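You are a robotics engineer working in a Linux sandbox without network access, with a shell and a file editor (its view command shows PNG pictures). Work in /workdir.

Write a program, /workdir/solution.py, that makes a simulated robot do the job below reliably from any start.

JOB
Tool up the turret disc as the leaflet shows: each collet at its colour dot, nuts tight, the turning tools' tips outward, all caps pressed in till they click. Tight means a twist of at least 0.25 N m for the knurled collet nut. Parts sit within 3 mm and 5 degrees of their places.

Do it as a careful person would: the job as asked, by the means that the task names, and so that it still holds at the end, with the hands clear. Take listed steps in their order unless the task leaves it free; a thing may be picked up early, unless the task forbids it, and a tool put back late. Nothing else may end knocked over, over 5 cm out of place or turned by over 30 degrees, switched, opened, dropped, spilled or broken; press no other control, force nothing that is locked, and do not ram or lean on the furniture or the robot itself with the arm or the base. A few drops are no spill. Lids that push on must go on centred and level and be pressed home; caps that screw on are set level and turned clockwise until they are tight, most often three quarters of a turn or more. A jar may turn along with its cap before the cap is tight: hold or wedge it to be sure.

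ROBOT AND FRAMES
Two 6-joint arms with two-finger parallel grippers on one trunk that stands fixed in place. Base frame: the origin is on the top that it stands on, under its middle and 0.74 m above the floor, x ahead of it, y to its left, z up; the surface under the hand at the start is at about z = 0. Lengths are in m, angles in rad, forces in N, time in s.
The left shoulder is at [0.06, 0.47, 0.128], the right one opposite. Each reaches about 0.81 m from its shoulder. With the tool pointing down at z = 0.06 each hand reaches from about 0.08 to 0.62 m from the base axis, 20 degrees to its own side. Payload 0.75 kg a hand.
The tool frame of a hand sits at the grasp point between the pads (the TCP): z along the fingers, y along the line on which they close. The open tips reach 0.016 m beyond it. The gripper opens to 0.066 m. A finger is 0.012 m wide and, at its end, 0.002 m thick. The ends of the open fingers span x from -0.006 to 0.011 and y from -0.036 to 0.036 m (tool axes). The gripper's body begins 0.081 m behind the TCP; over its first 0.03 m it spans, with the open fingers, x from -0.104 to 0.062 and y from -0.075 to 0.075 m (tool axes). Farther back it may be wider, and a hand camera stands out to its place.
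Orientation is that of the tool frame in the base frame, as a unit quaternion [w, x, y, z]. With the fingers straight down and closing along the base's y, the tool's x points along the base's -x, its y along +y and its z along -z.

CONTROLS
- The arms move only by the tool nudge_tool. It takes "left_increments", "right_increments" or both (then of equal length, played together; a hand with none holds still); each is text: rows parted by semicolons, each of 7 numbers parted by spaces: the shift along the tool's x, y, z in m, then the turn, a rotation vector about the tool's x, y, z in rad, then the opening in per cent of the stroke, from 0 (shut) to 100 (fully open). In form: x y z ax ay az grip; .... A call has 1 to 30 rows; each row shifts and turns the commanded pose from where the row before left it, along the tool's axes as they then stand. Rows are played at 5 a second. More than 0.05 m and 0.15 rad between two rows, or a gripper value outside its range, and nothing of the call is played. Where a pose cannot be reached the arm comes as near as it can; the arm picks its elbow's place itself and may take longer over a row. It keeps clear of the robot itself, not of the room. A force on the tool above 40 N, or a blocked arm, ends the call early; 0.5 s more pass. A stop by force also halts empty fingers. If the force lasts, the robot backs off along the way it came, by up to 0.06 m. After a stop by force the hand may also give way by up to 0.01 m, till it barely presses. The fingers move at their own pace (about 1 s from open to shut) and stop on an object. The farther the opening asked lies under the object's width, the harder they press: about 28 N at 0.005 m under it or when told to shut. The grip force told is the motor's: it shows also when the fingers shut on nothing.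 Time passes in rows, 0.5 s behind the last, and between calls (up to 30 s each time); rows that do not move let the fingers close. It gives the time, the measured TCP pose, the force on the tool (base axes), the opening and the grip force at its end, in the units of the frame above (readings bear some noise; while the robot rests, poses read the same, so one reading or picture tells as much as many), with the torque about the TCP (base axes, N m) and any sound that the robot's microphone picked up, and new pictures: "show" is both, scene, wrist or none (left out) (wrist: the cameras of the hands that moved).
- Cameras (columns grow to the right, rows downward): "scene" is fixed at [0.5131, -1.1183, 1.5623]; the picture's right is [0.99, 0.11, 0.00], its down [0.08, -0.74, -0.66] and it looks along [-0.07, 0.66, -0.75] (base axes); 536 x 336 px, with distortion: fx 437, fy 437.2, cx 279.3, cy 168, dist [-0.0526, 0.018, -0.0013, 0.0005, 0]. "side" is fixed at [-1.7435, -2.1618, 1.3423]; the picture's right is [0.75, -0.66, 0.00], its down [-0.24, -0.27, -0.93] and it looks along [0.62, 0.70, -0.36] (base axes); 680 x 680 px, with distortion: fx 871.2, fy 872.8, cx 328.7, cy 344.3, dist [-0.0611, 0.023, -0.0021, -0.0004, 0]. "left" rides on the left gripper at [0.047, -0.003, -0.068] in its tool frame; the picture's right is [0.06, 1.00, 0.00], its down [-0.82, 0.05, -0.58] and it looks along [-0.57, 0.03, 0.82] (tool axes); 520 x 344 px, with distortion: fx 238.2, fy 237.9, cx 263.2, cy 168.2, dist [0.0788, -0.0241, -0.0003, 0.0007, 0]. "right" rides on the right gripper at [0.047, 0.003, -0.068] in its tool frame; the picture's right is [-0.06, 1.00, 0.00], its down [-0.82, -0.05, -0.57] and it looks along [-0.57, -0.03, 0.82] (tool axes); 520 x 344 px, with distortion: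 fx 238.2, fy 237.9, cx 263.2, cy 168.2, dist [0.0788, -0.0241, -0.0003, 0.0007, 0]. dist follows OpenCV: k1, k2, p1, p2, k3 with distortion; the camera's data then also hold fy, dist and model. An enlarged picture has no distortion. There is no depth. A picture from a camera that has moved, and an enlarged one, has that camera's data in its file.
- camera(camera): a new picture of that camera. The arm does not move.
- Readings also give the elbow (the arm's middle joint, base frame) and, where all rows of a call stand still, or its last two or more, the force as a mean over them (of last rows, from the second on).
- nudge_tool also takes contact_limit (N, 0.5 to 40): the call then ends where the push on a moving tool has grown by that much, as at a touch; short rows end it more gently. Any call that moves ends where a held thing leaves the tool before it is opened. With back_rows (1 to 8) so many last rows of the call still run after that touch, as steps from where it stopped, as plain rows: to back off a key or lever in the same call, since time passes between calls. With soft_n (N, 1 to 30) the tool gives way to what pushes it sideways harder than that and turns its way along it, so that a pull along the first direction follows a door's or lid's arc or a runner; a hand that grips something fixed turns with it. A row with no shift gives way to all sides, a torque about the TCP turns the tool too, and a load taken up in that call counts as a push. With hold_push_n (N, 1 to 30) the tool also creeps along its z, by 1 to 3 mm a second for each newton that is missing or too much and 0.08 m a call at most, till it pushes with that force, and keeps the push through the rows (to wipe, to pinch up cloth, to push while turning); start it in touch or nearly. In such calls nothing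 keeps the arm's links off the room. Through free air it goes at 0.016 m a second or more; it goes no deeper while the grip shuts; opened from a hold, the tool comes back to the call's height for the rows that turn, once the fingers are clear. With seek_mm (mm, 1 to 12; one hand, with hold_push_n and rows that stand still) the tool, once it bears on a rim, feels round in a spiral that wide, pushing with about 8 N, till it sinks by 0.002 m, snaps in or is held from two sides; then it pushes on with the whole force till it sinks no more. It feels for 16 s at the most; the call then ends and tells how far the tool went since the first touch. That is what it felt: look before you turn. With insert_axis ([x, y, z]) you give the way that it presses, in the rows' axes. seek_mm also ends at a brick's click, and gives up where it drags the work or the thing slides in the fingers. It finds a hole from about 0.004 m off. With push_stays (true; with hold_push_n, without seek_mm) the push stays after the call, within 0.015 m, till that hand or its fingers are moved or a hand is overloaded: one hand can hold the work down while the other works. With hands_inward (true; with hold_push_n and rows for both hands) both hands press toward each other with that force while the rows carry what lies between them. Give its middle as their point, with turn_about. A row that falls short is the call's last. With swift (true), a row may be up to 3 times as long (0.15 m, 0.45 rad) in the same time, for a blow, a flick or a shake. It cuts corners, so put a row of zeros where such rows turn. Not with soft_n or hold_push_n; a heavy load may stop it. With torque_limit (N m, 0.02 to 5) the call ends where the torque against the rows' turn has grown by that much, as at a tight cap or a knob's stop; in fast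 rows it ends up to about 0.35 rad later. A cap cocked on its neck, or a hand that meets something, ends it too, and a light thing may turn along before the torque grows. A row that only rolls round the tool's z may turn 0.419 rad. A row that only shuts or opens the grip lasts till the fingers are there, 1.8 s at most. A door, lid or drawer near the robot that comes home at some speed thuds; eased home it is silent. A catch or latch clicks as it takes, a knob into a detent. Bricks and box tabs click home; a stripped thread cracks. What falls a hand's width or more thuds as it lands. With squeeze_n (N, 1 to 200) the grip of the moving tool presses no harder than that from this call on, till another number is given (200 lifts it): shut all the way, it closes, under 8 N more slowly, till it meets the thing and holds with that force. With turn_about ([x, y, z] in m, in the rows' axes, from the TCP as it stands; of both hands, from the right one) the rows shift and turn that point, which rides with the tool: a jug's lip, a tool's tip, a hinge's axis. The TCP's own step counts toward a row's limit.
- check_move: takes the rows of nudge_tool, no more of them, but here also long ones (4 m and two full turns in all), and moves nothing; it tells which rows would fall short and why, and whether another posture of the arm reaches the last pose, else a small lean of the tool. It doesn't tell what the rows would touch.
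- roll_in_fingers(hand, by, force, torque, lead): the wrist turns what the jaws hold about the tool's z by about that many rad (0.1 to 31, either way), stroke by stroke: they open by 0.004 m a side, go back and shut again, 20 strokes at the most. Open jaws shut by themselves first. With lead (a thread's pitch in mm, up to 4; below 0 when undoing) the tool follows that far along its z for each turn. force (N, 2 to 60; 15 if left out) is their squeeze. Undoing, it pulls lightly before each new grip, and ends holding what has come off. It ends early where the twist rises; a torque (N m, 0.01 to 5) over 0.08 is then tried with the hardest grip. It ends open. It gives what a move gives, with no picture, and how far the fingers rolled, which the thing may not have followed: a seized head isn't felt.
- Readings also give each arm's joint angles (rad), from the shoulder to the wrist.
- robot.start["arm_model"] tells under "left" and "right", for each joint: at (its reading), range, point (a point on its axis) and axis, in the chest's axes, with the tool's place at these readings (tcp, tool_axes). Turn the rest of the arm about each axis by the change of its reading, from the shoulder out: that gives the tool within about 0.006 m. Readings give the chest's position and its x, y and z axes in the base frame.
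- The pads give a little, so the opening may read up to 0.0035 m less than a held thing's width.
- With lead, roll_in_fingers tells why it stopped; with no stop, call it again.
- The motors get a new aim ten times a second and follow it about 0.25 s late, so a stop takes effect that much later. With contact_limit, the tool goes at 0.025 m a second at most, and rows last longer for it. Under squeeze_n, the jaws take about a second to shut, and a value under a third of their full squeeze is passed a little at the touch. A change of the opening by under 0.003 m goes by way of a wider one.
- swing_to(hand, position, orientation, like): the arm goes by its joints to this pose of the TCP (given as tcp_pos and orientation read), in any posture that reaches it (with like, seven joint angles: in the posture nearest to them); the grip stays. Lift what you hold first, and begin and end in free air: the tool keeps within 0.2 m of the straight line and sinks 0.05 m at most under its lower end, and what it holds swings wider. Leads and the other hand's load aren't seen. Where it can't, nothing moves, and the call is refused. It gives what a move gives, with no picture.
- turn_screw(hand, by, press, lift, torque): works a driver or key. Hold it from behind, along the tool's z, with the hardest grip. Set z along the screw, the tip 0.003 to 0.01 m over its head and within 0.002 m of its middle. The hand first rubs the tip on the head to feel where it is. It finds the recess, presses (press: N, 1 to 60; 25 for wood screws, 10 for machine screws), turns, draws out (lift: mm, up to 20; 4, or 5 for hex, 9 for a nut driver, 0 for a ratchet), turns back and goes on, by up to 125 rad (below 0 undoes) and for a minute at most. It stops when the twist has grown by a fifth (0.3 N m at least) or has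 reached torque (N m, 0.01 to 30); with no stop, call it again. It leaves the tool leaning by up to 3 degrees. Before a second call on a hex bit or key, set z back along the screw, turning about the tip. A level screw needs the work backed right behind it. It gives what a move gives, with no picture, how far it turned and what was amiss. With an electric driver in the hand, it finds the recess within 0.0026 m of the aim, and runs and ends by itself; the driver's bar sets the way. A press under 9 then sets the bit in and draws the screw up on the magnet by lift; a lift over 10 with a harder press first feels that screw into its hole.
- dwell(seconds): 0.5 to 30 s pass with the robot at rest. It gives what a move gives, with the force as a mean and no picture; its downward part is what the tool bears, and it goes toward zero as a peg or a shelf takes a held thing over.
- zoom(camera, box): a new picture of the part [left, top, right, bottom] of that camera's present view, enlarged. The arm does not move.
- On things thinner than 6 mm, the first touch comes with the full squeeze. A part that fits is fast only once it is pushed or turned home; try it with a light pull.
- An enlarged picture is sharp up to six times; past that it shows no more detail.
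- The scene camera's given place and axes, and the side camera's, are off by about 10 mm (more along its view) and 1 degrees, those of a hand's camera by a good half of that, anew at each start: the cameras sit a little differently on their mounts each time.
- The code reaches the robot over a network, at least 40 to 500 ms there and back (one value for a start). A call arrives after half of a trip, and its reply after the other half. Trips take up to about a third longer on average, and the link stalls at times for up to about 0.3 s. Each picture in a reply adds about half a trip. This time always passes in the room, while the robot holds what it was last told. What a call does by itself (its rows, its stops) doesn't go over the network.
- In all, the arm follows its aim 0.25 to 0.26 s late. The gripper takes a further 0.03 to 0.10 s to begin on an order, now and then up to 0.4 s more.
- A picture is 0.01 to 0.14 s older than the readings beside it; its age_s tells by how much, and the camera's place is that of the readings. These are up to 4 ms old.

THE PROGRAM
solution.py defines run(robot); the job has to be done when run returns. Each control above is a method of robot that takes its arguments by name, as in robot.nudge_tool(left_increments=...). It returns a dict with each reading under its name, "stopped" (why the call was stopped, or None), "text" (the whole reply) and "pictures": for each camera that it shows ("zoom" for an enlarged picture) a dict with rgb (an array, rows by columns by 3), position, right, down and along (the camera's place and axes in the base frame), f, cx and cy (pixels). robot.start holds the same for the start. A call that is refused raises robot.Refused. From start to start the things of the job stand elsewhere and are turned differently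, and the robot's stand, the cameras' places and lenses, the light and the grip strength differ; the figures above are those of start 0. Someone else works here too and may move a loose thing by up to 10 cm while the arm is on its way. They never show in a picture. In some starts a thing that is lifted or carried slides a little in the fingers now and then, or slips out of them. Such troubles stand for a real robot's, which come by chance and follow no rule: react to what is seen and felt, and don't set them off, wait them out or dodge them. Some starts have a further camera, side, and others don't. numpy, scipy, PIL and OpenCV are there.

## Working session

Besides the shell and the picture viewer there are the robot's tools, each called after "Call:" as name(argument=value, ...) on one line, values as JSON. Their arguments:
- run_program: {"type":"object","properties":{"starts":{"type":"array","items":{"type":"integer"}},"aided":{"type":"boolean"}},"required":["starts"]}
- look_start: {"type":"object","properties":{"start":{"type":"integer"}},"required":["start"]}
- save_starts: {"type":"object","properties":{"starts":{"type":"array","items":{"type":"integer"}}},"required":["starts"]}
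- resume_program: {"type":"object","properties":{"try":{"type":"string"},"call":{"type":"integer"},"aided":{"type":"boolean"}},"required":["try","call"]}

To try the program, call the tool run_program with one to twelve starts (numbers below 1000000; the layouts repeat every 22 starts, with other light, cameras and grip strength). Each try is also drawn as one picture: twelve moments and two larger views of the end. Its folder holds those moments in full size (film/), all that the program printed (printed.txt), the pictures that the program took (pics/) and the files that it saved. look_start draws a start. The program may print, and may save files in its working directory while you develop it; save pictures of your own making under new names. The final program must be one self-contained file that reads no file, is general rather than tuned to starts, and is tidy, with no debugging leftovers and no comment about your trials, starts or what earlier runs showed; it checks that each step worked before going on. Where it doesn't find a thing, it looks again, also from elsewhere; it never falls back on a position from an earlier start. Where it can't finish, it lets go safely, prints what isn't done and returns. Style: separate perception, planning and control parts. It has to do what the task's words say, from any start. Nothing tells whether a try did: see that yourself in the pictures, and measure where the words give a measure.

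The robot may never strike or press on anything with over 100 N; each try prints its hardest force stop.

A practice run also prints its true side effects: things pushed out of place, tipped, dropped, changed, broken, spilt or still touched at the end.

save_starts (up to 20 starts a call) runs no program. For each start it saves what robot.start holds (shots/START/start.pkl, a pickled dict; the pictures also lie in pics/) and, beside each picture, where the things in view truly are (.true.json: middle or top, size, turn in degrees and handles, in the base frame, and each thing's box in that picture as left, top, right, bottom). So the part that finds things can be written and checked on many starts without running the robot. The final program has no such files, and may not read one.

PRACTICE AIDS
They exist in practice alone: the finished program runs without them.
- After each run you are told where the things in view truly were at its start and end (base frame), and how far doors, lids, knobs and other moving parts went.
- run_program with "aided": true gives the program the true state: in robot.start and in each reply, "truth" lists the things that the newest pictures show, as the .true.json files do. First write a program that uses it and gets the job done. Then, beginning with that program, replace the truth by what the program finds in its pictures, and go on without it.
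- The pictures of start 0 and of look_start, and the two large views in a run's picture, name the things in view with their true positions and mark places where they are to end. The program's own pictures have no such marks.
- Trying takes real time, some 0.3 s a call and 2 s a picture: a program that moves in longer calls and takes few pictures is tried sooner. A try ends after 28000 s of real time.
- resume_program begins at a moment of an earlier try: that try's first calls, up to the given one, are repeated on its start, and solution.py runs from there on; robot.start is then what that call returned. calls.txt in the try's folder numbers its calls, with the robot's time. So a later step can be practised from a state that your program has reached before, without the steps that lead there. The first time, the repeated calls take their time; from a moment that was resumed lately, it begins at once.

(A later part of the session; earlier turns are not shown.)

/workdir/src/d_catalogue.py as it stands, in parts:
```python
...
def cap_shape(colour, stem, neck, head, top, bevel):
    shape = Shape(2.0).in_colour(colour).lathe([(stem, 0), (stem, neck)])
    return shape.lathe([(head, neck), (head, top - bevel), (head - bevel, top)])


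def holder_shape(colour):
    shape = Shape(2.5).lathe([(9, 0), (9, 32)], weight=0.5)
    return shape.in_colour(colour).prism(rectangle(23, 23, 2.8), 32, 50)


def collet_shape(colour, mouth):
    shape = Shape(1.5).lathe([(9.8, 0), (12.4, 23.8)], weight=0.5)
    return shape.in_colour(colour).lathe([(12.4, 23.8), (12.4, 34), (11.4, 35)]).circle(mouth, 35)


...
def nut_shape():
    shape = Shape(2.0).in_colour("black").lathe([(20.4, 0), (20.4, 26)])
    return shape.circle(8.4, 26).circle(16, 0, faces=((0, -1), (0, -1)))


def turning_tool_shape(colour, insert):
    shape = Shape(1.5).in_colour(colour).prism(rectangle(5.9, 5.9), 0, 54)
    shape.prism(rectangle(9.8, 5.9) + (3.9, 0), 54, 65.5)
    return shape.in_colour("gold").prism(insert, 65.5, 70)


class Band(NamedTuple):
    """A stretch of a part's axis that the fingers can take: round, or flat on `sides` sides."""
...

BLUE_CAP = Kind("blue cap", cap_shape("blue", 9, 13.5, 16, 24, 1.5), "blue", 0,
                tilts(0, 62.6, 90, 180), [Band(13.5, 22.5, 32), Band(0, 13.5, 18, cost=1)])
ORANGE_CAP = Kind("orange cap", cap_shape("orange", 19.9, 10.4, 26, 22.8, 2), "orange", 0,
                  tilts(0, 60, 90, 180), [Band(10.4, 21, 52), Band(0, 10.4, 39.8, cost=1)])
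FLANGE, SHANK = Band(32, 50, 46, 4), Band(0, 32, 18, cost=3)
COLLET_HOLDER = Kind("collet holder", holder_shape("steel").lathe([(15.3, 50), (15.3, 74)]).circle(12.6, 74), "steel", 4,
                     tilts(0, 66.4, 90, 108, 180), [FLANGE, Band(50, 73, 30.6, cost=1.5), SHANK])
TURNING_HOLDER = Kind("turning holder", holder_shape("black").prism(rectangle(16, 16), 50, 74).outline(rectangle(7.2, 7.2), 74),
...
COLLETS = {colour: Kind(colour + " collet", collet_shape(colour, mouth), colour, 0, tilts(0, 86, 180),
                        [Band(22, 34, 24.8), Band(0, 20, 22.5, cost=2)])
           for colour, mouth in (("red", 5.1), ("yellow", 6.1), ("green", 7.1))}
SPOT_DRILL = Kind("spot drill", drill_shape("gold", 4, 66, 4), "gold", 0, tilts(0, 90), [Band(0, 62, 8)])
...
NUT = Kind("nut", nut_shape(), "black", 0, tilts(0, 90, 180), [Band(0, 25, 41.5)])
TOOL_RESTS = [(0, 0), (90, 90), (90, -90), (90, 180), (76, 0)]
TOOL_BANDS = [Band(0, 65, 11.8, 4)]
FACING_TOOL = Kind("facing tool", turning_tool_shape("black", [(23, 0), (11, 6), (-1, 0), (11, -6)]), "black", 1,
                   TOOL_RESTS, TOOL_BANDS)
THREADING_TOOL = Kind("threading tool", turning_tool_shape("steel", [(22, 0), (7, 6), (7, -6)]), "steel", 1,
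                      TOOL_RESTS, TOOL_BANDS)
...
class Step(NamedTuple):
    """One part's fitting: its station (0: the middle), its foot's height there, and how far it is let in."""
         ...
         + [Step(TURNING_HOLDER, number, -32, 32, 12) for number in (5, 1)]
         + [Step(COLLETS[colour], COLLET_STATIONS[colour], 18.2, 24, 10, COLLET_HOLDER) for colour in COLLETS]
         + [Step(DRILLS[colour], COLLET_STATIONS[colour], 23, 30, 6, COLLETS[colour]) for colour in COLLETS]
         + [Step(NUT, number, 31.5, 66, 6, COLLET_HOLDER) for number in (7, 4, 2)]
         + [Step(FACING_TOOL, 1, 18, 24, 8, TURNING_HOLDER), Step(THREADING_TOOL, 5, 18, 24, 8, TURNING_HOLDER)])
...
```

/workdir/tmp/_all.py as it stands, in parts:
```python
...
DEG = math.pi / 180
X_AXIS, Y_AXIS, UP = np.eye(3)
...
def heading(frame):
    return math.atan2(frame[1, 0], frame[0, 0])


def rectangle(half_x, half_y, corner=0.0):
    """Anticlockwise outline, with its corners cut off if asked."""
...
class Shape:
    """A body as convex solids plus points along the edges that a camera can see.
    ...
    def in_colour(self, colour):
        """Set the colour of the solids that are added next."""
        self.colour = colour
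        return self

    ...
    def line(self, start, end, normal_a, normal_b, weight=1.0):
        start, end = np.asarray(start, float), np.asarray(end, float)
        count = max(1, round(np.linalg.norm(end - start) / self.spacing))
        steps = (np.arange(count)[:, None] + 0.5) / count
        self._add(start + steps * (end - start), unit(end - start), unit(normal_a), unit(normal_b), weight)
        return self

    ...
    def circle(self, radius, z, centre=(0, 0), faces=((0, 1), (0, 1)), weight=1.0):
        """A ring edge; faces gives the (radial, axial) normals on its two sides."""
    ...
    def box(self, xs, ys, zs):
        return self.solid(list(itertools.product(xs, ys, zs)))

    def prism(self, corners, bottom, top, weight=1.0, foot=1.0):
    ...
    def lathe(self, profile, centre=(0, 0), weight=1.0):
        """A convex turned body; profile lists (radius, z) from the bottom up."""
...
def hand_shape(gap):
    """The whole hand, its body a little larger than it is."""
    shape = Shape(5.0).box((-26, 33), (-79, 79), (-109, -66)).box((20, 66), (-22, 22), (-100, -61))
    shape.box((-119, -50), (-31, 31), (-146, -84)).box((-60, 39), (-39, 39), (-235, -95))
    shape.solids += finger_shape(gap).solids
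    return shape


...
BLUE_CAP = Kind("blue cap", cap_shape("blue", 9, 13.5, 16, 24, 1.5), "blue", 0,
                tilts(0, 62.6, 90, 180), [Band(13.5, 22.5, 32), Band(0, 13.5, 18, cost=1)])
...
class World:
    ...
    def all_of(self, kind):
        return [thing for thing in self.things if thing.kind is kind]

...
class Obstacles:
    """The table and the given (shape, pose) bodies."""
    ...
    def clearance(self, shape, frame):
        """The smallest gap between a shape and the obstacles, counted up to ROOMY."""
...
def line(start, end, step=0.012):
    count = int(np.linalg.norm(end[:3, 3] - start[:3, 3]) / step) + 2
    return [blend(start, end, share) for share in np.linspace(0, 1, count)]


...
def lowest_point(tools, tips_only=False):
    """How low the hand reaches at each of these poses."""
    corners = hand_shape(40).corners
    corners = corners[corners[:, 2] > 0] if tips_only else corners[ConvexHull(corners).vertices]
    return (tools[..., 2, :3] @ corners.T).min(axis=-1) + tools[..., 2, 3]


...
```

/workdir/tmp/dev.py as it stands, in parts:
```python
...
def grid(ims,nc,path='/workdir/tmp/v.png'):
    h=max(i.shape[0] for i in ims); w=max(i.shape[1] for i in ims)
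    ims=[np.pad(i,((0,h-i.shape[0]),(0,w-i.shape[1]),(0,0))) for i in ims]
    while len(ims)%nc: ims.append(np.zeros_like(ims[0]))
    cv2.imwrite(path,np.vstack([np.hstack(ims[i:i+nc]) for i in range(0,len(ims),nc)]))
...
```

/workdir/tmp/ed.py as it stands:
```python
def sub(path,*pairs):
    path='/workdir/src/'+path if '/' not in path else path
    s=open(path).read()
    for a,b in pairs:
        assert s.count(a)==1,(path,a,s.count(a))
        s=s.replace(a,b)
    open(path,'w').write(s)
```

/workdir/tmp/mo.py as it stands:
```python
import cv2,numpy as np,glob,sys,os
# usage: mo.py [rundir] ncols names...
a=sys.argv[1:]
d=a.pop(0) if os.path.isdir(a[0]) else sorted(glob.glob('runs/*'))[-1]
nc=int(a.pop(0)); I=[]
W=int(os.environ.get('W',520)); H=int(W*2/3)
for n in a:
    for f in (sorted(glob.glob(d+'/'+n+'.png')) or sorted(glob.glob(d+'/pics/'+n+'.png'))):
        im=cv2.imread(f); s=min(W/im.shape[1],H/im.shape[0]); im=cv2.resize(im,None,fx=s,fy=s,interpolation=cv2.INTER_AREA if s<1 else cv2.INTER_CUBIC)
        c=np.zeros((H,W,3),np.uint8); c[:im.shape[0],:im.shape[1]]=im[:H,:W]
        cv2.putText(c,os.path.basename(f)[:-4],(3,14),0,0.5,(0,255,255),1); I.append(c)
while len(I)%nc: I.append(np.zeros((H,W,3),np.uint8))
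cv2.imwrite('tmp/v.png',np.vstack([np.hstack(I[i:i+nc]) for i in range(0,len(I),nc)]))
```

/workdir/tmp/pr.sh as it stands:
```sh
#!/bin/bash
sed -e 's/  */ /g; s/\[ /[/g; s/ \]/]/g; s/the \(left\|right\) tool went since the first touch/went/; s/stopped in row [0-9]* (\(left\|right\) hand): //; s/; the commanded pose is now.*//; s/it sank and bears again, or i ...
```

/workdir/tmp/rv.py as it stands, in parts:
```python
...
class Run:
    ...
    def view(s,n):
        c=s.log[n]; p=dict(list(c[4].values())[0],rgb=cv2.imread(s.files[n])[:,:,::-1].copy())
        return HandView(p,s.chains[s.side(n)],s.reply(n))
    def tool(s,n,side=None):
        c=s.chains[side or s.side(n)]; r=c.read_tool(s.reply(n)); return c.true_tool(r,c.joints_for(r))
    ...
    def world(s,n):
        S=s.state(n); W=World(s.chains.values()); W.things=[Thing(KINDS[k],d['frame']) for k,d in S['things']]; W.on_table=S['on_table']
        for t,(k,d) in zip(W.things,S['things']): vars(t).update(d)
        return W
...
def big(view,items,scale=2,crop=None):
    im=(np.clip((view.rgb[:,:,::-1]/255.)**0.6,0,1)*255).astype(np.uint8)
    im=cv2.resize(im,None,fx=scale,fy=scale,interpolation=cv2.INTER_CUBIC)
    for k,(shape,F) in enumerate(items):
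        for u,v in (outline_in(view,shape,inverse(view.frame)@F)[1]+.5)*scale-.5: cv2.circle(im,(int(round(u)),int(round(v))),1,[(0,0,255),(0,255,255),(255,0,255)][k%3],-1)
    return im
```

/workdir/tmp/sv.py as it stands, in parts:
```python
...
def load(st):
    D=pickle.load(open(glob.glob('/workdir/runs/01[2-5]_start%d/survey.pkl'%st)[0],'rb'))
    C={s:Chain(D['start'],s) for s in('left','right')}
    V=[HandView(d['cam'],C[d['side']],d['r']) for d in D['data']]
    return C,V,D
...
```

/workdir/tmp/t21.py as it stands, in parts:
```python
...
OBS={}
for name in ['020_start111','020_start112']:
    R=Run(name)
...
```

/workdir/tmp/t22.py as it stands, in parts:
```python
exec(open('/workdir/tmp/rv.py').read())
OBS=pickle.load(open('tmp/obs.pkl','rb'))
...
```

View /workdir/tmp/v.png

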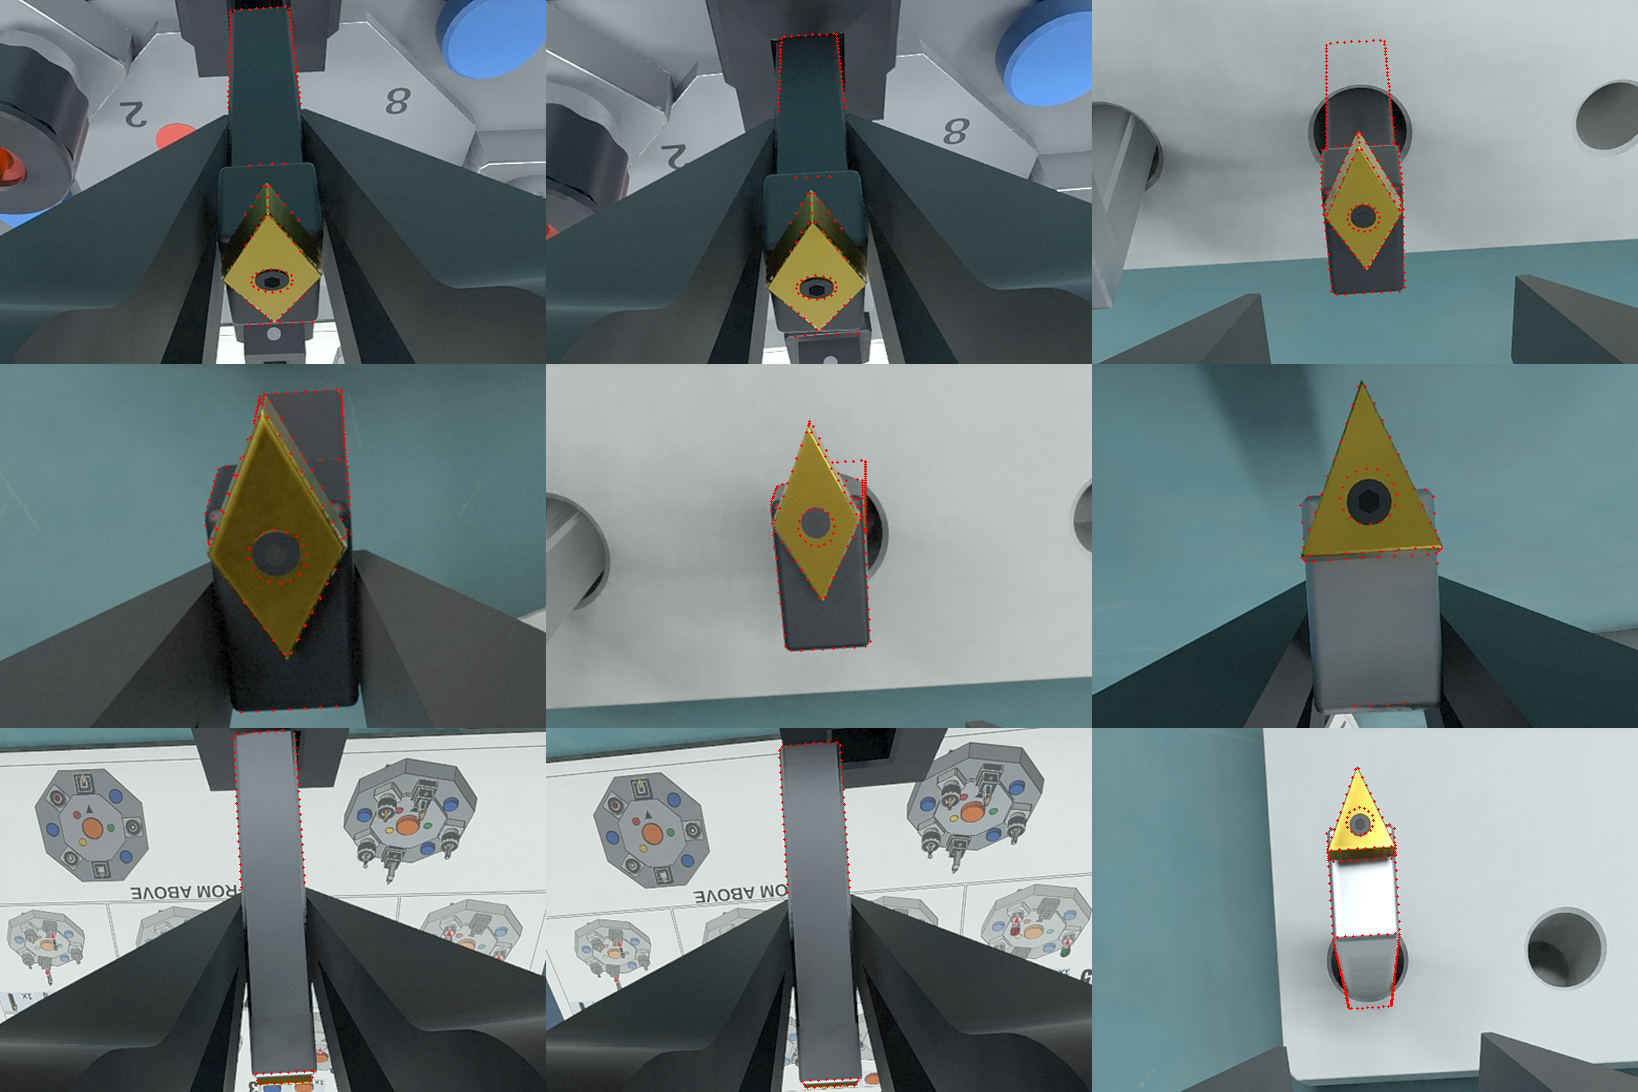

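```bash
cd /workdir; W=220 tmp/pr.sh 020_start112 | sed -n '/insert the collet holder at station 4/,/pick red/p' | head -50; cat > tmp/t27.py <<'E'
exec(open('/workdir/tmp/rv.py').read())
R=Run('020_start112')
print([n for n in R.files if 650<n<760])
ims=[]
for n in(661,684,707,711,713):
    if n in R.files:
        v=R.view(n); W=R.world(n); ims.append(big(v,[(t.shape,t.frame) for t in W.things if t.fitted],1.05)); cv2.putText(ims[-1],str(n),(3,14),0,.5,(0,255,255))
for n in(982,983,1011):
    if n in R.files:
        v=R.view(n); W=R.world(n); ims.append(big(v,[(t.shape,t.frame) for t in W.things if t.fitted],1.05)); cv2.putText(ims[-1],str(n),(3,14),0,.5,(0,255,255))
grid(ims,3)
E
python tmp/t27.py
```

```text
[591] insert the collet holder at station 4 l p-10 h36 w46 c0.8 o62
[593] held 0.32/181 [1. 0.3 -0.6] [-0.1 0.8 -0.2]
[595] seat disc 0.59/90 [0.1 -1.1 0.]
[601] press [0.5 -0.3 34.1 -0. 0. 0.1] -> [3.1 0.2 -0.6 0.1 -2.2 0.3] [1.4 -2.1 1.4] 6s ouch: [0.0002, 0.0, -0.03] / stops so far: 6, the hardest at 52 N / SANK; 
[602] held 0.28/181 [1. 0.2 -1.4] [-0.2 4. 0.2]
[602] now [-0.8 0.1 0.5 0.2 1.8 -0.1]
[607] pick collet holder [546.6 375.7 34.9] up 1.0 l p0 h37 w46 c0.0 o62
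[609] pre 0.57 [0.5 -2.2 -0.1]
[618] grabbed gap 46.0 [1.9 -0.3 0.9 0.1 0.2 0.2]
the collet holder at station 2: the collet holder does not come up
[620] insert the collet holder at station 2 l p0 h36 w46 c0.4 o62
[623] held 0.33/165 [0.3 -0.2 0.7] [0.3 1. -0.2]
[625] seat disc 0.63/95 [-1. -0.2 -0.3]
[631] press [-0. -2.2 32.7 -0.9 0. 0.1] -> [0.5 -0.6 -1.3 -1.6 0.8 -0.3] [-1.8 2.5 -1.7] 9s [-0.0017, 0.0007, -0.0317] / stops so far: 6, the hardest at 52 N / SANK; 
[632] held 0.32/155 [-1.1 0. -0.5] [-0.1 -5. 0.2]
[632] now [4.8 -0.1 -0.7 -1.3 -4.3 -0.6]
[638] pick collet holder [207.2 188.6 37.7] up 1.0 l p0 h37 w46 c0.0 o62
[640] pre 0.52 [0.6 0.3 -0.3]
[648] grabbed gap 46.0 [0.1 0.3 -0.8 -0.6 0.3 -0.1]
[652] insert the collet holder at station 7 l p0 h38 w46 c0.1 o62
[654] held 0.34/170 [1. -0.1 3.3] [0.2 0.8 -0.5]
[656] seat disc 0.74/266 [0.5 -1.1 0.3]
[660] press [-0.3 0.1 34.7 -0.3 0.1 -0.2] -> [3.3 1.6 26.8 0.1 -1. -0.9] [-13.1 4.1 9.4] 18s went: [-0.003, 0.0011, -0.0018] / stops so far: 6, the hardest at 52 N
[661] held 0.26/159 [-0.7 -0.1 -0.8] [0.3 -0.5 -0.2]
[661] now [4.2 1.5 27.6 -0.1 -1.4 -1.2]
[666] pick turning holder [107.4 250.8 37.8] up 1.0 l p0 h37 w46 c0.0 o62
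[668] pre 0.77 [-0.7 -0.5 -0.3]
[672] grabbed gap 46.0 [-0.8 0.1 0.9 0.1 -0.2 -0.1]
[675] insert the turning holder at station 5 l p0 h36 w46 c0.4 o62
[677] held 0.47/165 [-0.8 0.8 2.8] [0.1 0.2 0.1]
[679] seat disc 0.82/52 [0.2 -0.6 -0.2]
[683] press [-0.1 -0.5 35.9 0.2 0.1 -0.] -> [9.5 -0.3 21.2 -1.9 -2.1 -0.7] [1.1 -1.1 1.6] 16s [0.0046, 0.0051, -0.0089] / stops so far: 6, the hardest at 52 N / SANK; 
[684] held 0.26/161 [-1.8 0.1 -0.2] [-0. -6. -0.]
[684] now [15.1 -1. 21.9 -1.8 -8.1 -0.5]
[689] pick turning holder [240.8 437.1 22.1] up 0.0 l p-59 h40 w46 c0.2 o62
[691] pre 0.62 [1.5 -0.3 -0.]
[699] grabbed gap 46.0 [0.7 -0.6 0.2 -0. 0. 0.5]
[703] insert the turning holder at station 1 l p-59 h39 w46 c3.3 o62
[705] held 0.59/89 [-0.8 0.4 0.3] [0.3 0.1 -0.2]
[707] seat disc 0.43/253 [-0. -0.3 1.]
[710] press [0.5 0.2 33.9 0.3 -0.1 0.1] -> [2.2 -0.7 0.4 -0.3 -1.3 0.3] [-0.5 -0.9 -0.7] 5s [0.0001, 0.0009, -0.0304] / stops so far: 6, the hardest at 52 N / SANK; 
[711] held 0.43/84 [1.4 0.1 -2.1] [0.1 0.2 -0.]
[711] now [-0.4 -0.7 0.2 -0. -1.1 0.4]
[716] pick red collet [410.6 -120.2 42.1] up -0.0 l p50 h29 w24 c0.8 o41
[654, 656, 661, 668, 677, 679, 684, 691, 705, 707, 711, 719, 722, 724, 727, 729, 731, 733, 735, 737, 739, 741, 743, 746, 748, 749, 750, 752, 753, 755, 757, 758]
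```

View /workdir/tmp/v.png

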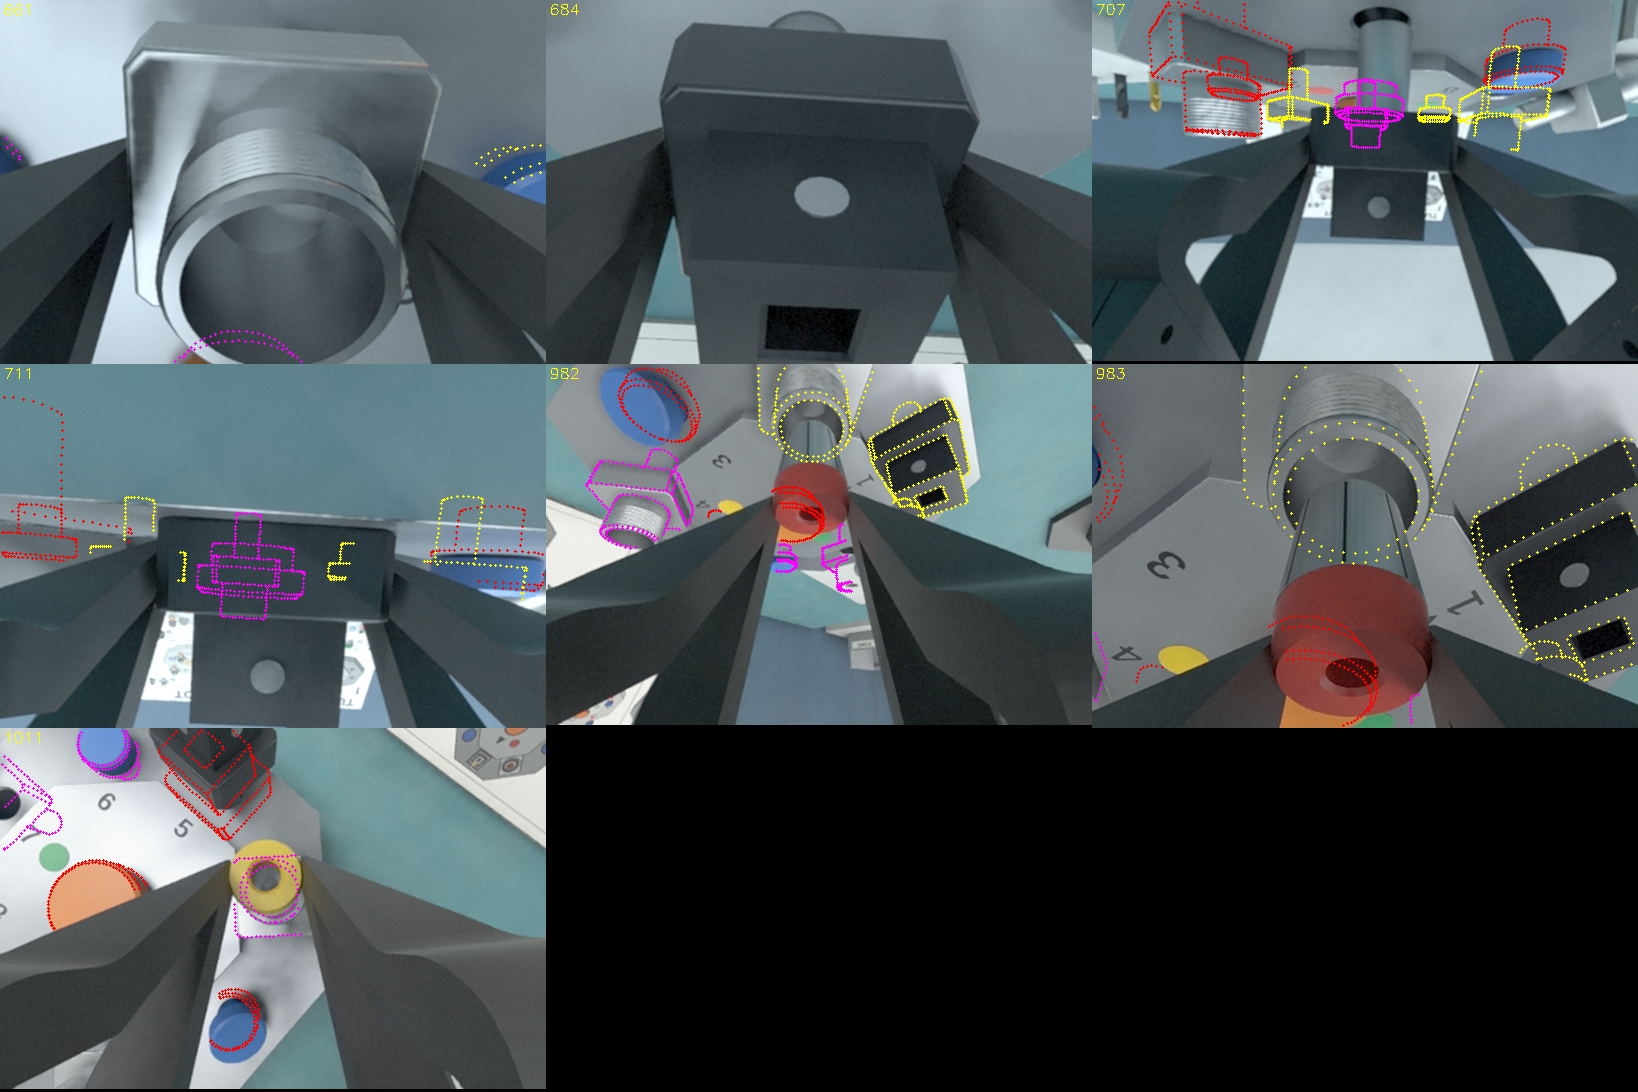

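```bash
cd /workdir; W=150 tmp/pr.sh 020_start112 | grep -v 'held\|seat \|press\|now' | sed -n '1,75p'; W=420 python tmp/mo.py runs/020_start112 4 'n0430*' 'n0456*' 'n0484*' 'n0719*' $(ls runs/020_start112 | grep pre | awk -F_ '$1>"n0720"' | head -8 | sed 's/.png//')
```

```text
[320] missing [] 833.5 disc [365.1 153.3 59.6] -179.66901028021994
[320] pick orange cap [441.2 336.8 47.1] up 1.0 l p0 h13 w52 c0.0 o66
[323] pre 0.81 [1.2 -0.5 -0.3]
[333] grabbed gap 50.9 [0.4 -0.3 0.7 0. 0.2 0.6]
[336] insert the orange cap in the middle l p0 h12 w52 c1.3 o66
[346] nudge_tool went: [-0.003, 0.0016, -0.0082] / heard: snap / SANK
[352] pick blue cap [224.4 311.8 11.4] up 1.0 l p0 h16 w32 c0.0 o48
[354] pre 0.84 [0.5 -1. 0.4]
[358] grabbed gap 30.4 [0.3 -0.4 2.1 -0.2 0.2 -0.3]
[361] set down [220. 760. 0.] up 1.0 l p0 h13 w32 c0.0 o48
[372] pick blue cap [218.7 760.1 12.] up 1.0 l p0 h16 w32 c0.0 o48
[374] pre 0.85 [0. -0.4 -0.5]
[378] grabbed gap 30.4 [0.3 -0.3 0.5 0. -0.2 -0.4]
[381] insert the blue cap at station 3 l p0 h15 w32 c1.3 o48
[398] pick blue cap [277.6 579.1 12.3] up 1.0 l p0 h16 w32 c0.0 o48
[400] pre 0.83 [1.7 -0.2 -0.4]
[409] grabbed gap 30.4 [1.8 -0.3 -0. 0.4 0.5 0.1]
[412] insert the blue cap at station 6 l p0 h16 w32 c1.1 o48
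[424] nudge_tool heard: snap
[428] pick blue cap [218.4 236.2 16.8] up -0.0 l p-110 h7 w18 c0.3 o34
[430] pre 0.66 [-0.2 -0.9 0.2]
[434] nudge_tool stops so far: 1, the hardest at 40 N / the force on the tool passed its limit at 40 N (the readings are from after the stop)
the blue cap at station 8: something keeps the left hand from the blue cap
[435] nudge_tool stops so far: 2, the hardest at 52 N / the force on the tool passed its limit at 52 N (the readings are from after the stop)
[454] pick blue cap [218.1 236. 17.5] up -0.0 l p-110 h7 w18 c0.2 o34
[456] pre 0.65 [-0.1 0.3 -0.3]
[462] nudge_tool stops so far: 3, the hardest at 52 N / the force on the tool passed its limit at 45 N (the readings are from after the stop)
the blue cap at station 8: something keeps the left hand from the blue cap
[463] nudge_tool stops so far: 4, the hardest at 52 N / the force on the tool passed its limit at 52 N (the readings are from after the stop)
[482] pick blue cap [217.9 236.2 17.7] up -0.0 l p-100 h8 w18 c0.9 o26
[484] pre 0.64 [0.3 -0.4 -0.2]
[490] nudge_tool stops so far: 5, the hardest at 52 N / the force on the tool passed its limit at 46 N (the readings are from after the stop)
the blue cap at station 8: something keeps the left hand from the blue cap
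[491] nudge_tool stops so far: 6, the hardest at 52 N / the force on the tool passed its limit at 52 N (the readings are from after the stop)
[510] pick blue cap [190.5 242.1 17.1] up -0.0 l p100 h20 w32 c0.4 o48
[512] pre 0.74 [0.3 0.6 -0.2]
[518] grabbed gap 30.8 [0.8 0.7 -0. -0.4 -0.3 -0.]
[521] set down [289.2 754.7 7.9] up 0.5 l p99 h21 w32 c0.3 o48
[531] pick blue cap [278.7 759.6 13.4] up 0.5 l p9 h16 w32 c0.9 o48
[533] pre 0.79 [0.6 2.6 -0.8]
[539] grabbed gap 30.4 [0.8 0. 1. 0.1 0.2 -0.1]
[542] set down [220. 760. 0.] up 1.0 l p10 h15 w32 c0.0 o48
[553] pick blue cap [219.3 758.8 12.] up 1.0 l p0 h16 w32 c0.0 o48
[555] pre 0.82 [-0.3 -0.5 -0.6]
[562] grabbed gap 30.4 [-1.7 -0.4 -1.1 -0.1 0.2 -0.4]
[565] insert the blue cap at station 8 l p0 h17 w32 c0.6 o48
[576] nudge_tool heard: snap / stops so far: 6, the hardest at 52 N
[579] pick collet holder [571.3 537.8 34.3] up 1.0 l p-9 h37 w46 c0.0 o62
[581] pre 0.54 [2. -1.1 0.]
[589] grabbed gap 46.0 [0.4 -0.2 1.4 -0.2 -0.2 0.1]
the collet holder at station 4: the collet holder does not come up
[591] insert the collet holder at station 4 l p-10 h36 w46 c0.8 o62
[607] pick collet holder [546.6 375.7 34.9] up 1.0 l p0 h37 w46 c0.0 o62
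[609] pre 0.57 [0.5 -2.2 -0.1]
[618] grabbed gap 46.0 [1.9 -0.3 0.9 0.1 0.2 0.2]
the collet holder at station 2: the collet holder does not come up
[620] insert the collet holder at station 2 l p0 h36 w46 c0.4 o62
[638] pick collet holder [207.2 188.6 37.7] up 1.0 l p0 h37 w46 c0.0 o62
[640] pre 0.52 [0.6 0.3 -0.3]
[648] grabbed gap 46.0 [0.1 0.3 -0.8 -0.6 0.3 -0.1]
[652] insert the collet holder at station 7 l p0 h38 w46 c0.1 o62
[666] pick turning holder [107.4 250.8 37.8] up 1.0 l p0 h37 w46 c0.0 o62
[668] pre 0.77 [-0.7 -0.5 -0.3]
[672] grabbed gap 46.0 [-0.8 0.1 0.9 0.1 -0.2 -0.1]
[675] insert the turning holder at station 5 l p0 h36 w46 c0.4 o62
[689] pick turning holder [240.8 437.1 22.1] up 0.0 l p-59 h40 w46 c0.2 o62
[691] pre 0.62 [1.5 -0.3 -0.]
[699] grabbed gap 46.0 [0.7 -0.6 0.2 -0. 0. 0.5]
[703] insert the turning holder at station 1 l p-59 h39 w46 c3.3 o62
[716] pick red collet [410.6 -120.2 42.1] up -0.0 l p50 h29 w24 c0.8 o41
[719] pre 0.21 [-4.1 -1.9 0.1]
the red collet at station 2: the red collet is not where it was seen
[962] pick red collet [409.7 -115. 38.4] up 1.0 r p-25 h28 w24 c0.1 o41
[964] pre 0.52 [-0.2 0.1 0.3]
[972] grabbed gap 23.9 [-0.7 -0.6 0.1 -0.3 -0.4 -0.4]
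```

View /workdir/tmp/v.png

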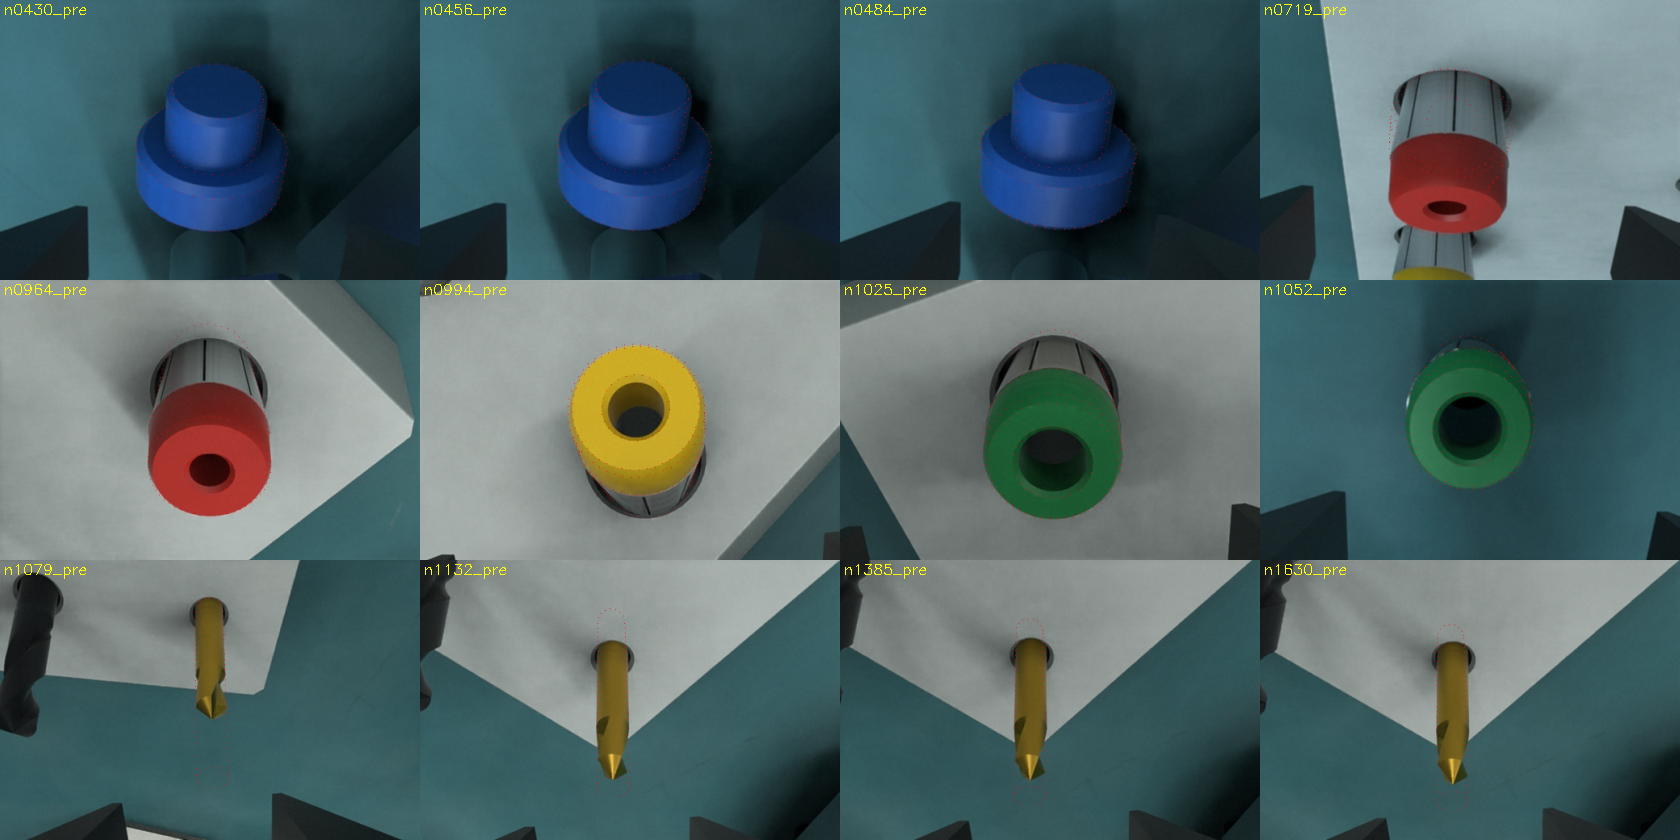

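```bash
cd /workdir; cat > tmp/t28.py <<'E'
exec(open('/workdir/tmp/rv.py').read())
R=Run('020_start112'); W=R.world(320)
for t in W.things: print(t.kind.name,np.round(t.middle*1000),'up %.2f'%t.frame[2,2],'yaw %.0f'%(heading(t.frame)/DEG))
W=R.world(428); cap=min(W.all_of(BLUE_CAP),key=lambda t:np.linalg.norm(t.middle-(.218,.236,.017)))
for n in range(429,437):
    c=R.log[n]; T=R.tool(n,'left'); H=hand_shape(34)
    near=sorted((round(Obstacles([(t.shape,t.frame)],False).clearance(H,T)*1000,1),t.kind.name) for t in W.things)[:3]
    print(n,c[1],np.round(T[:3,3]*1000,1),np.round(T[:3,2],2),c[3].get('left_wrist_force'),c[3].get('left_wrist_torque'),near,'low %.1f'%(lowest_point(T[None])[0]*1000))
print(np.round(cap.frame,3))
E
python tmp/t28.py; python - <<'E'
import json,glob
seen={}
for f in glob.glob('/workdir/shots/2/pics/*.true.json'):
    d=json.load(open(f))
    for t in (d if isinstance(d,list) else d['things']): seen[t['name'],tuple(t['centre'])]=t
for n,t in seen.items(): print(n,t.get('yaw'),t.get('tilt'),t.get('size'))
E
```

```text
mast [-99.   0. 350.] up 1.00 yaw 0
arm base [ 18. 470.  75.] up 1.00 yaw 0
arm base [  18. -470.   75.] up 1.00 yaw 0
disc [365. 153.  44.] up 1.00 yaw -180
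leaflet [711. 144. 130.] up 1.00 yaw 1
plate [402. 420.  18.] up 1.00 yaw 178
rack [ 463. -175.   15.] up 1.00 yaw 18
yellow collet [ 434. -186.   38.] up 1.00 yaw 18
reamer [ 497. -165.   41.] up 1.00 yaw 18
green collet [ 457. -258.   38.] up 1.00 yaw 18
facing tool [ 503. -214.   41.] up 1.00 yaw -162
twist drill [ 481. -120.   43.] up 1.00 yaw 18
spot drill [465. -68.  38.] up 1.00 yaw 18
blue cap [224. 312.  11.] up 1.00 yaw -3
nut [280.  -3.  12.] up 1.00 yaw 0
nut [ 323. -257.   13.] up 1.00 yaw -0
turning holder [107. 251.  38.] up 1.00 yaw 62
nut [220. -76.  13.] up 1.00 yaw -2
turning holder [241. 437.  22.] up 0.00 yaw -108
blue cap [278. 579.  12.] up 1.00 yaw -0
collet holder [207. 189.  37.] up 1.00 yaw -1
blue cap [218. 236.  17.] up -0.01 yaw 74
orange cap [441. 337.  47.] up 1.00 yaw 1
collet holder [547. 376.  35.] up 1.00 yaw 44
collet holder [571. 538.  34.] up 1.00 yaw 34
red collet [ 411. -120.   42.] up -0.02 yaw -79
threading tool [ 519. -180.   44.] up 0.00 yaw 155
429 nudge_tool [224.8 266.3  94.1] [-0.09 -0.32 -0.94] [-0.1, -0.8, 4.0] [0.1, 0.13, -0.09] [(np.float64(26.1), 'disc'), (30.0, 'arm base'), (30.0, 'arm base')] low 76.2
430 zoom [224.8 266.3  94.1] [-0.09 -0.32 -0.94] None None [(np.float64(26.1), 'disc'), (30.0, 'arm base'), (30.0, 'arm base')] low 76.2
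431 nudge_tool [221.6 250.7  46.7] [-0.1  -0.32 -0.94] [1.5, -0.1, 3.7] [0.14, 0.11, -0.1] [(np.float64(8.5), 'blue cap'), (np.float64(10.3), 'disc'), (np.float64(27.6), 'collet holder')] low 28.9
432 nudge_tool [221.1 244.5  36.6] [-0.09 -0.33 -0.94] [1.6, -0.3, 3.7] [0.12, 0.09, -0.13] [(np.float64(3.0), 'blue cap'), (np.float64(6.1), 'disc'), (np.float64(21.3), 'collet holder')] low 18.7
433 nudge_tool [221.4 244.5  31.9] [-0.09 -0.33 -0.94] [-7.5, 14.6, 23.0] [-0.63, -0.65, 0.13] [(np.float64(2.8), 'blue cap'), (np.float64(6.4), 'disc'), (np.float64(21.3), 'collet holder')] low 13.9
434 nudge_tool [219.1 245.6  28.8] [-0.1  -0.32 -0.94] [-3.8, 7.2, 5.8] [-0.49, -0.67, 0.23] [(np.float64(3.3), 'blue cap'), (np.float64(7.3), 'disc'), (np.float64(22.2), 'collet holder')] low 11.0
435 nudge_tool [209.5 249.   29.7] [-0.13 -0.31 -0.94] [0.5, -1.1, 1.5] [0.1, 0.11, -0.11] [(np.float64(-3.5), 'blue cap'), (np.float64(13.7), 'disc'), (np.float64(25.0), 'collet holder')] low 11.5
436 nudge_tool [166.2 364.6 310.3] [-0.06  0.06 -1.  ] [0.1, -0.3, -5.0] [-0.17, -0.09, -0.02] [(30.0, 'arm base'), (30.0, 'arm base'), (30.0, 'blue cap')] low 293.0
[[ 0.003  0.96  -0.281  0.222]
 [ 0.01  -0.281 -0.96   0.248]
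 [-1.    -0.    -0.01   0.017]
 [ 0.     0.     0.     1.   ]]
('collet holder', (0.551, 0.37, 0.037)) -135.0 0 [0.046, 0.046, 0.074]
('red collet', (0.411, -0.119, 0.038)) -72.0 0 [0.025, 0.025, 0.035]
('gold spot drill', (0.467, -0.078, 0.037)) -72.0 0 [0.008, 0.008, 0.066]
('collet holder', (0.577, 0.532, 0.037)) -146.0 0 [0.046, 0.046, 0.074]
('yellow collet', (0.434, -0.19, 0.038)) -72.0 0 [0.025, 0.025, 0.035]
('black twist drill', (0.482, -0.124, 0.042)) -72.0 0 [0.01, 0.01, 0.076]
('collet holder', (0.212, 0.186, 0.037)) -2.0 0 [0.046, 0.046, 0.074]
('green collet', (0.457, -0.261, 0.038)) -72.0 0 [0.025, 0.025, 0.035]
('silver reamer', (0.497, -0.17, 0.041)) -72.0 0 [0.012, 0.012, 0.074]
('turning holder', (0.112, 0.249, 0.037)) -118.0 0 [0.046, 0.046, 0.074]
('black facing tool', (0.503, -0.218, 0.039)) -72.0 0 [0.012, 0.029, 0.07]
('turning holder', (0.247, 0.434, 0.023)) -122.0 90 [0.046, 0.046, 0.074]
('silver threading tool', (0.519, -0.264, 0.039)) -72.0 0 [0.012, 0.028, 0.07]
('knurled collet nut', (0.283, -0.006, 0.013)) 79.0 0 [0.042, 0.042, 0.026]
('knurled collet nut', (0.223, -0.078, 0.013)) 31.0 0 [0.042, 0.042, 0.026]
('knurled collet nut', (0.324, -0.26, 0.013)) -10.0 0 [0.042, 0.042, 0.026]
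```

```bash
cd /workdir; python - <<'E'
exec(open('tmp/ed.py').read())
sub('src/d_catalogue.py',
('prism(rectangle(23, 23, 2.8), 32, 50)','prism(rectangle(23, 23, 2.5), 32, 50)'),
('''    shape = Shape(1.5).lathe([(9.8, 0), (12.4, 23.8)], weight=0.5)
    return shape.in_colour(colour).lathe([(12.4, 23.8), (12.4, 34), (11.4, 35)]).circle(mouth, 35)''',
'''    shape = Shape(1.5).lathe([(9.5, 0), (12.5, 23.8)], weight=0.5)
    return shape.in_colour(colour).lathe([(12.5, 23.8), (12.5, 33.2), (11.55, 35)]).circle(mouth, 35)'''),
('''    shape = Shape(2.0).in_colour("black").lathe([(20.4, 0), (20.4, 26)])
    return shape.circle(8.4, 26).circle(16, 0, faces=((0, -1), (0, -1)))''',
'''    shape = Shape(2.0).in_colour("black").lathe([(20.5, 0), (20.5, 25.1), (19.7, 26)])
    return shape.circle(9.2, 26).circle(16, 0, faces=((0, -1), (0, -1)))'''),
('''    shape = Shape(1.5).in_colour(colour).prism(rectangle(5.9, 5.9), 0, 54)
    shape.prism(rectangle(9.8, 5.9) + (3.9, 0), 54, 65.5)
    return shape.in_colour("gold").prism(insert, 65.5, 70)''',
'''    shape = Shape(1.5).in_colour(colour).box((-6, 6), (-6, 6), (0, 66)).box((0, 13.5), (-6, 6), (54, 66))
    corners = np.array([(-6, 0, 0), (6, 0, 0), (6, 0, 54), (13.5, 0, 54), (13.5, 0, 66), (-6, 0, 66)])
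    faces, side = [-UP, X_AXIS, -UP, X_AXIS, UP, -X_AXIS], 6 * Y_AXIS
    for i, (a, b) in enumerate(zip(corners, np.roll(corners, -1, axis=0))):
        shape.line(a + side, b + side, faces[i], side).line(a - side, b - side, faces[i], -side)
        shape.line(a - side, a + side, faces[i - 1], faces[i])
    return shape.in_colour("gold").prism(insert, 66, 70).circle(1.9, 70, (11.7, 0), weight=0.5)'''),
('cap_shape("blue", 9, 13.5, 16, 24, 1.5)','cap_shape("blue", 8.8, 13.5, 16, 24.1, 1.55)'),
('22.8, 2), "orange"','22.8, 2.1), "orange"'),
('holder_shape("steel").lathe([(15.3, 50), (15.3, 74)]).circle(12.6, 74), "steel", 4,','holder_shape("steel").lathe([(16, 50), (16, 73), (15.1, 74)]).circle(13, 74),\n                     "steel", 4,'),
('Band(50, 73, 30.6, cost=1.5)','Band(50, 73, 32, cost=1.5)'),
('(("red", 5.1), ("yellow", 6.1), ("green", 7.1))','(("red", 5.2), ("yellow", 6.2), ("green", 7.2))'),
('[Band(22, 34, 24.8),','[Band(22, 34, 25),'),
('[(23, 0), (11, 6), (-1, 0), (11, -6)]','[(23.1, 0), (12, 5.7), (1.9, 0), (12, -5.7)]'),
('[(22, 0), (7, 6), (7, -6)]','[(21.5, 0), (7.2, 5.9), (7.2, -5.9)]'),
('Band(0, 65, 11.8, 4)','Band(0, 65, 12, 4)'),
('COLLET_STATIONS[colour], 18.2, 24,','COLLET_STATIONS[colour], 18.4, 24,'),
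('COLLET_STATIONS[colour], 23, 30,','COLLET_STATIONS[colour], 18, 35.4,'),
('Step(NUT, number, 31.5, 66,','Step(NUT, number, 31, 66,'),
)
E
cat > tmp/t29.py <<'E'
exec(open('/workdir/tmp/rv.py').read())
R=Run('020_start112'); W=R.world(320)
print([(n,R.log[n][1][0]+R.side(n)[0]) for n in R.files if n<320])
E
python tmp/t29.py | sed "s/[(',)]//g"
```

```text
[5 cl 7 cl 9 cl 11 cl 14 cl 16 cl 18 cl 20 cl 23 cl 25 cl 27 cl 29 cl 31 cr 33 cr 35 cr 37 cr 40 cr 42 cr 44 cr 46 cr 48 cr 51 cr 53 cr 55 cr 57 cl 60 cl 64 cr 67 cr 69 cr 71 zr 72 zr 73 zr 75 zr 76 zr 77 zr 79 zl 80 zl 81 zl 82 zl 83 zl 85 zl 86 zl 87 zl 88 zl 90 zl 91 zl 92 zl 93 zl 95 zl 96 zl 98 zl 100 zl 102 zr 103 zr 104 zr 105 zr 107 zr 108 zr 109 zr 110 zr 112 zr 113 zr 116 cl 118 cl 120 cl 122 cl 124 cl 126 cl 128 cl 130 cl 132 cl 134 cl 137 cl 139 cl 141 cl 143 cl 146 cr 148 cr 150 cr 152 cr 155 cr 157 cr 159 cr 161 cr 163 cr 165 cr 167 cr 169 cr 171 cr 173 cr 175 zr 176 zr 178 zr 181 cl 183 cl 185 cl 187 cl 189 cl 191 cl 194 cl 196 cl 198 cl 200 cl 202 cl 204 cl 206 cl 208 cl 212 cr 214 cr 216 cr 218 cr 221 cr 223 cr 225 cr 227 cr 229 cr 232 cr 234 cr 236 cr 239 cr 241 cr 243 zl 245 zl 248 zr 250 zr 253 cl 255 cl 257 cl 259 cl 261 cl 263 cl 266 cl 268 cl 270 cl 272 cl 274 cl 276 cl 278 cl 280 cl 284 cr 286 cr 288 cr 290 cr 293 cr 295 cr 297 cr 299 cr 301 cr 303 cr 305 cr 307 cr 309 cr 311 cr 313 zl 315 zl 318 zr]
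```

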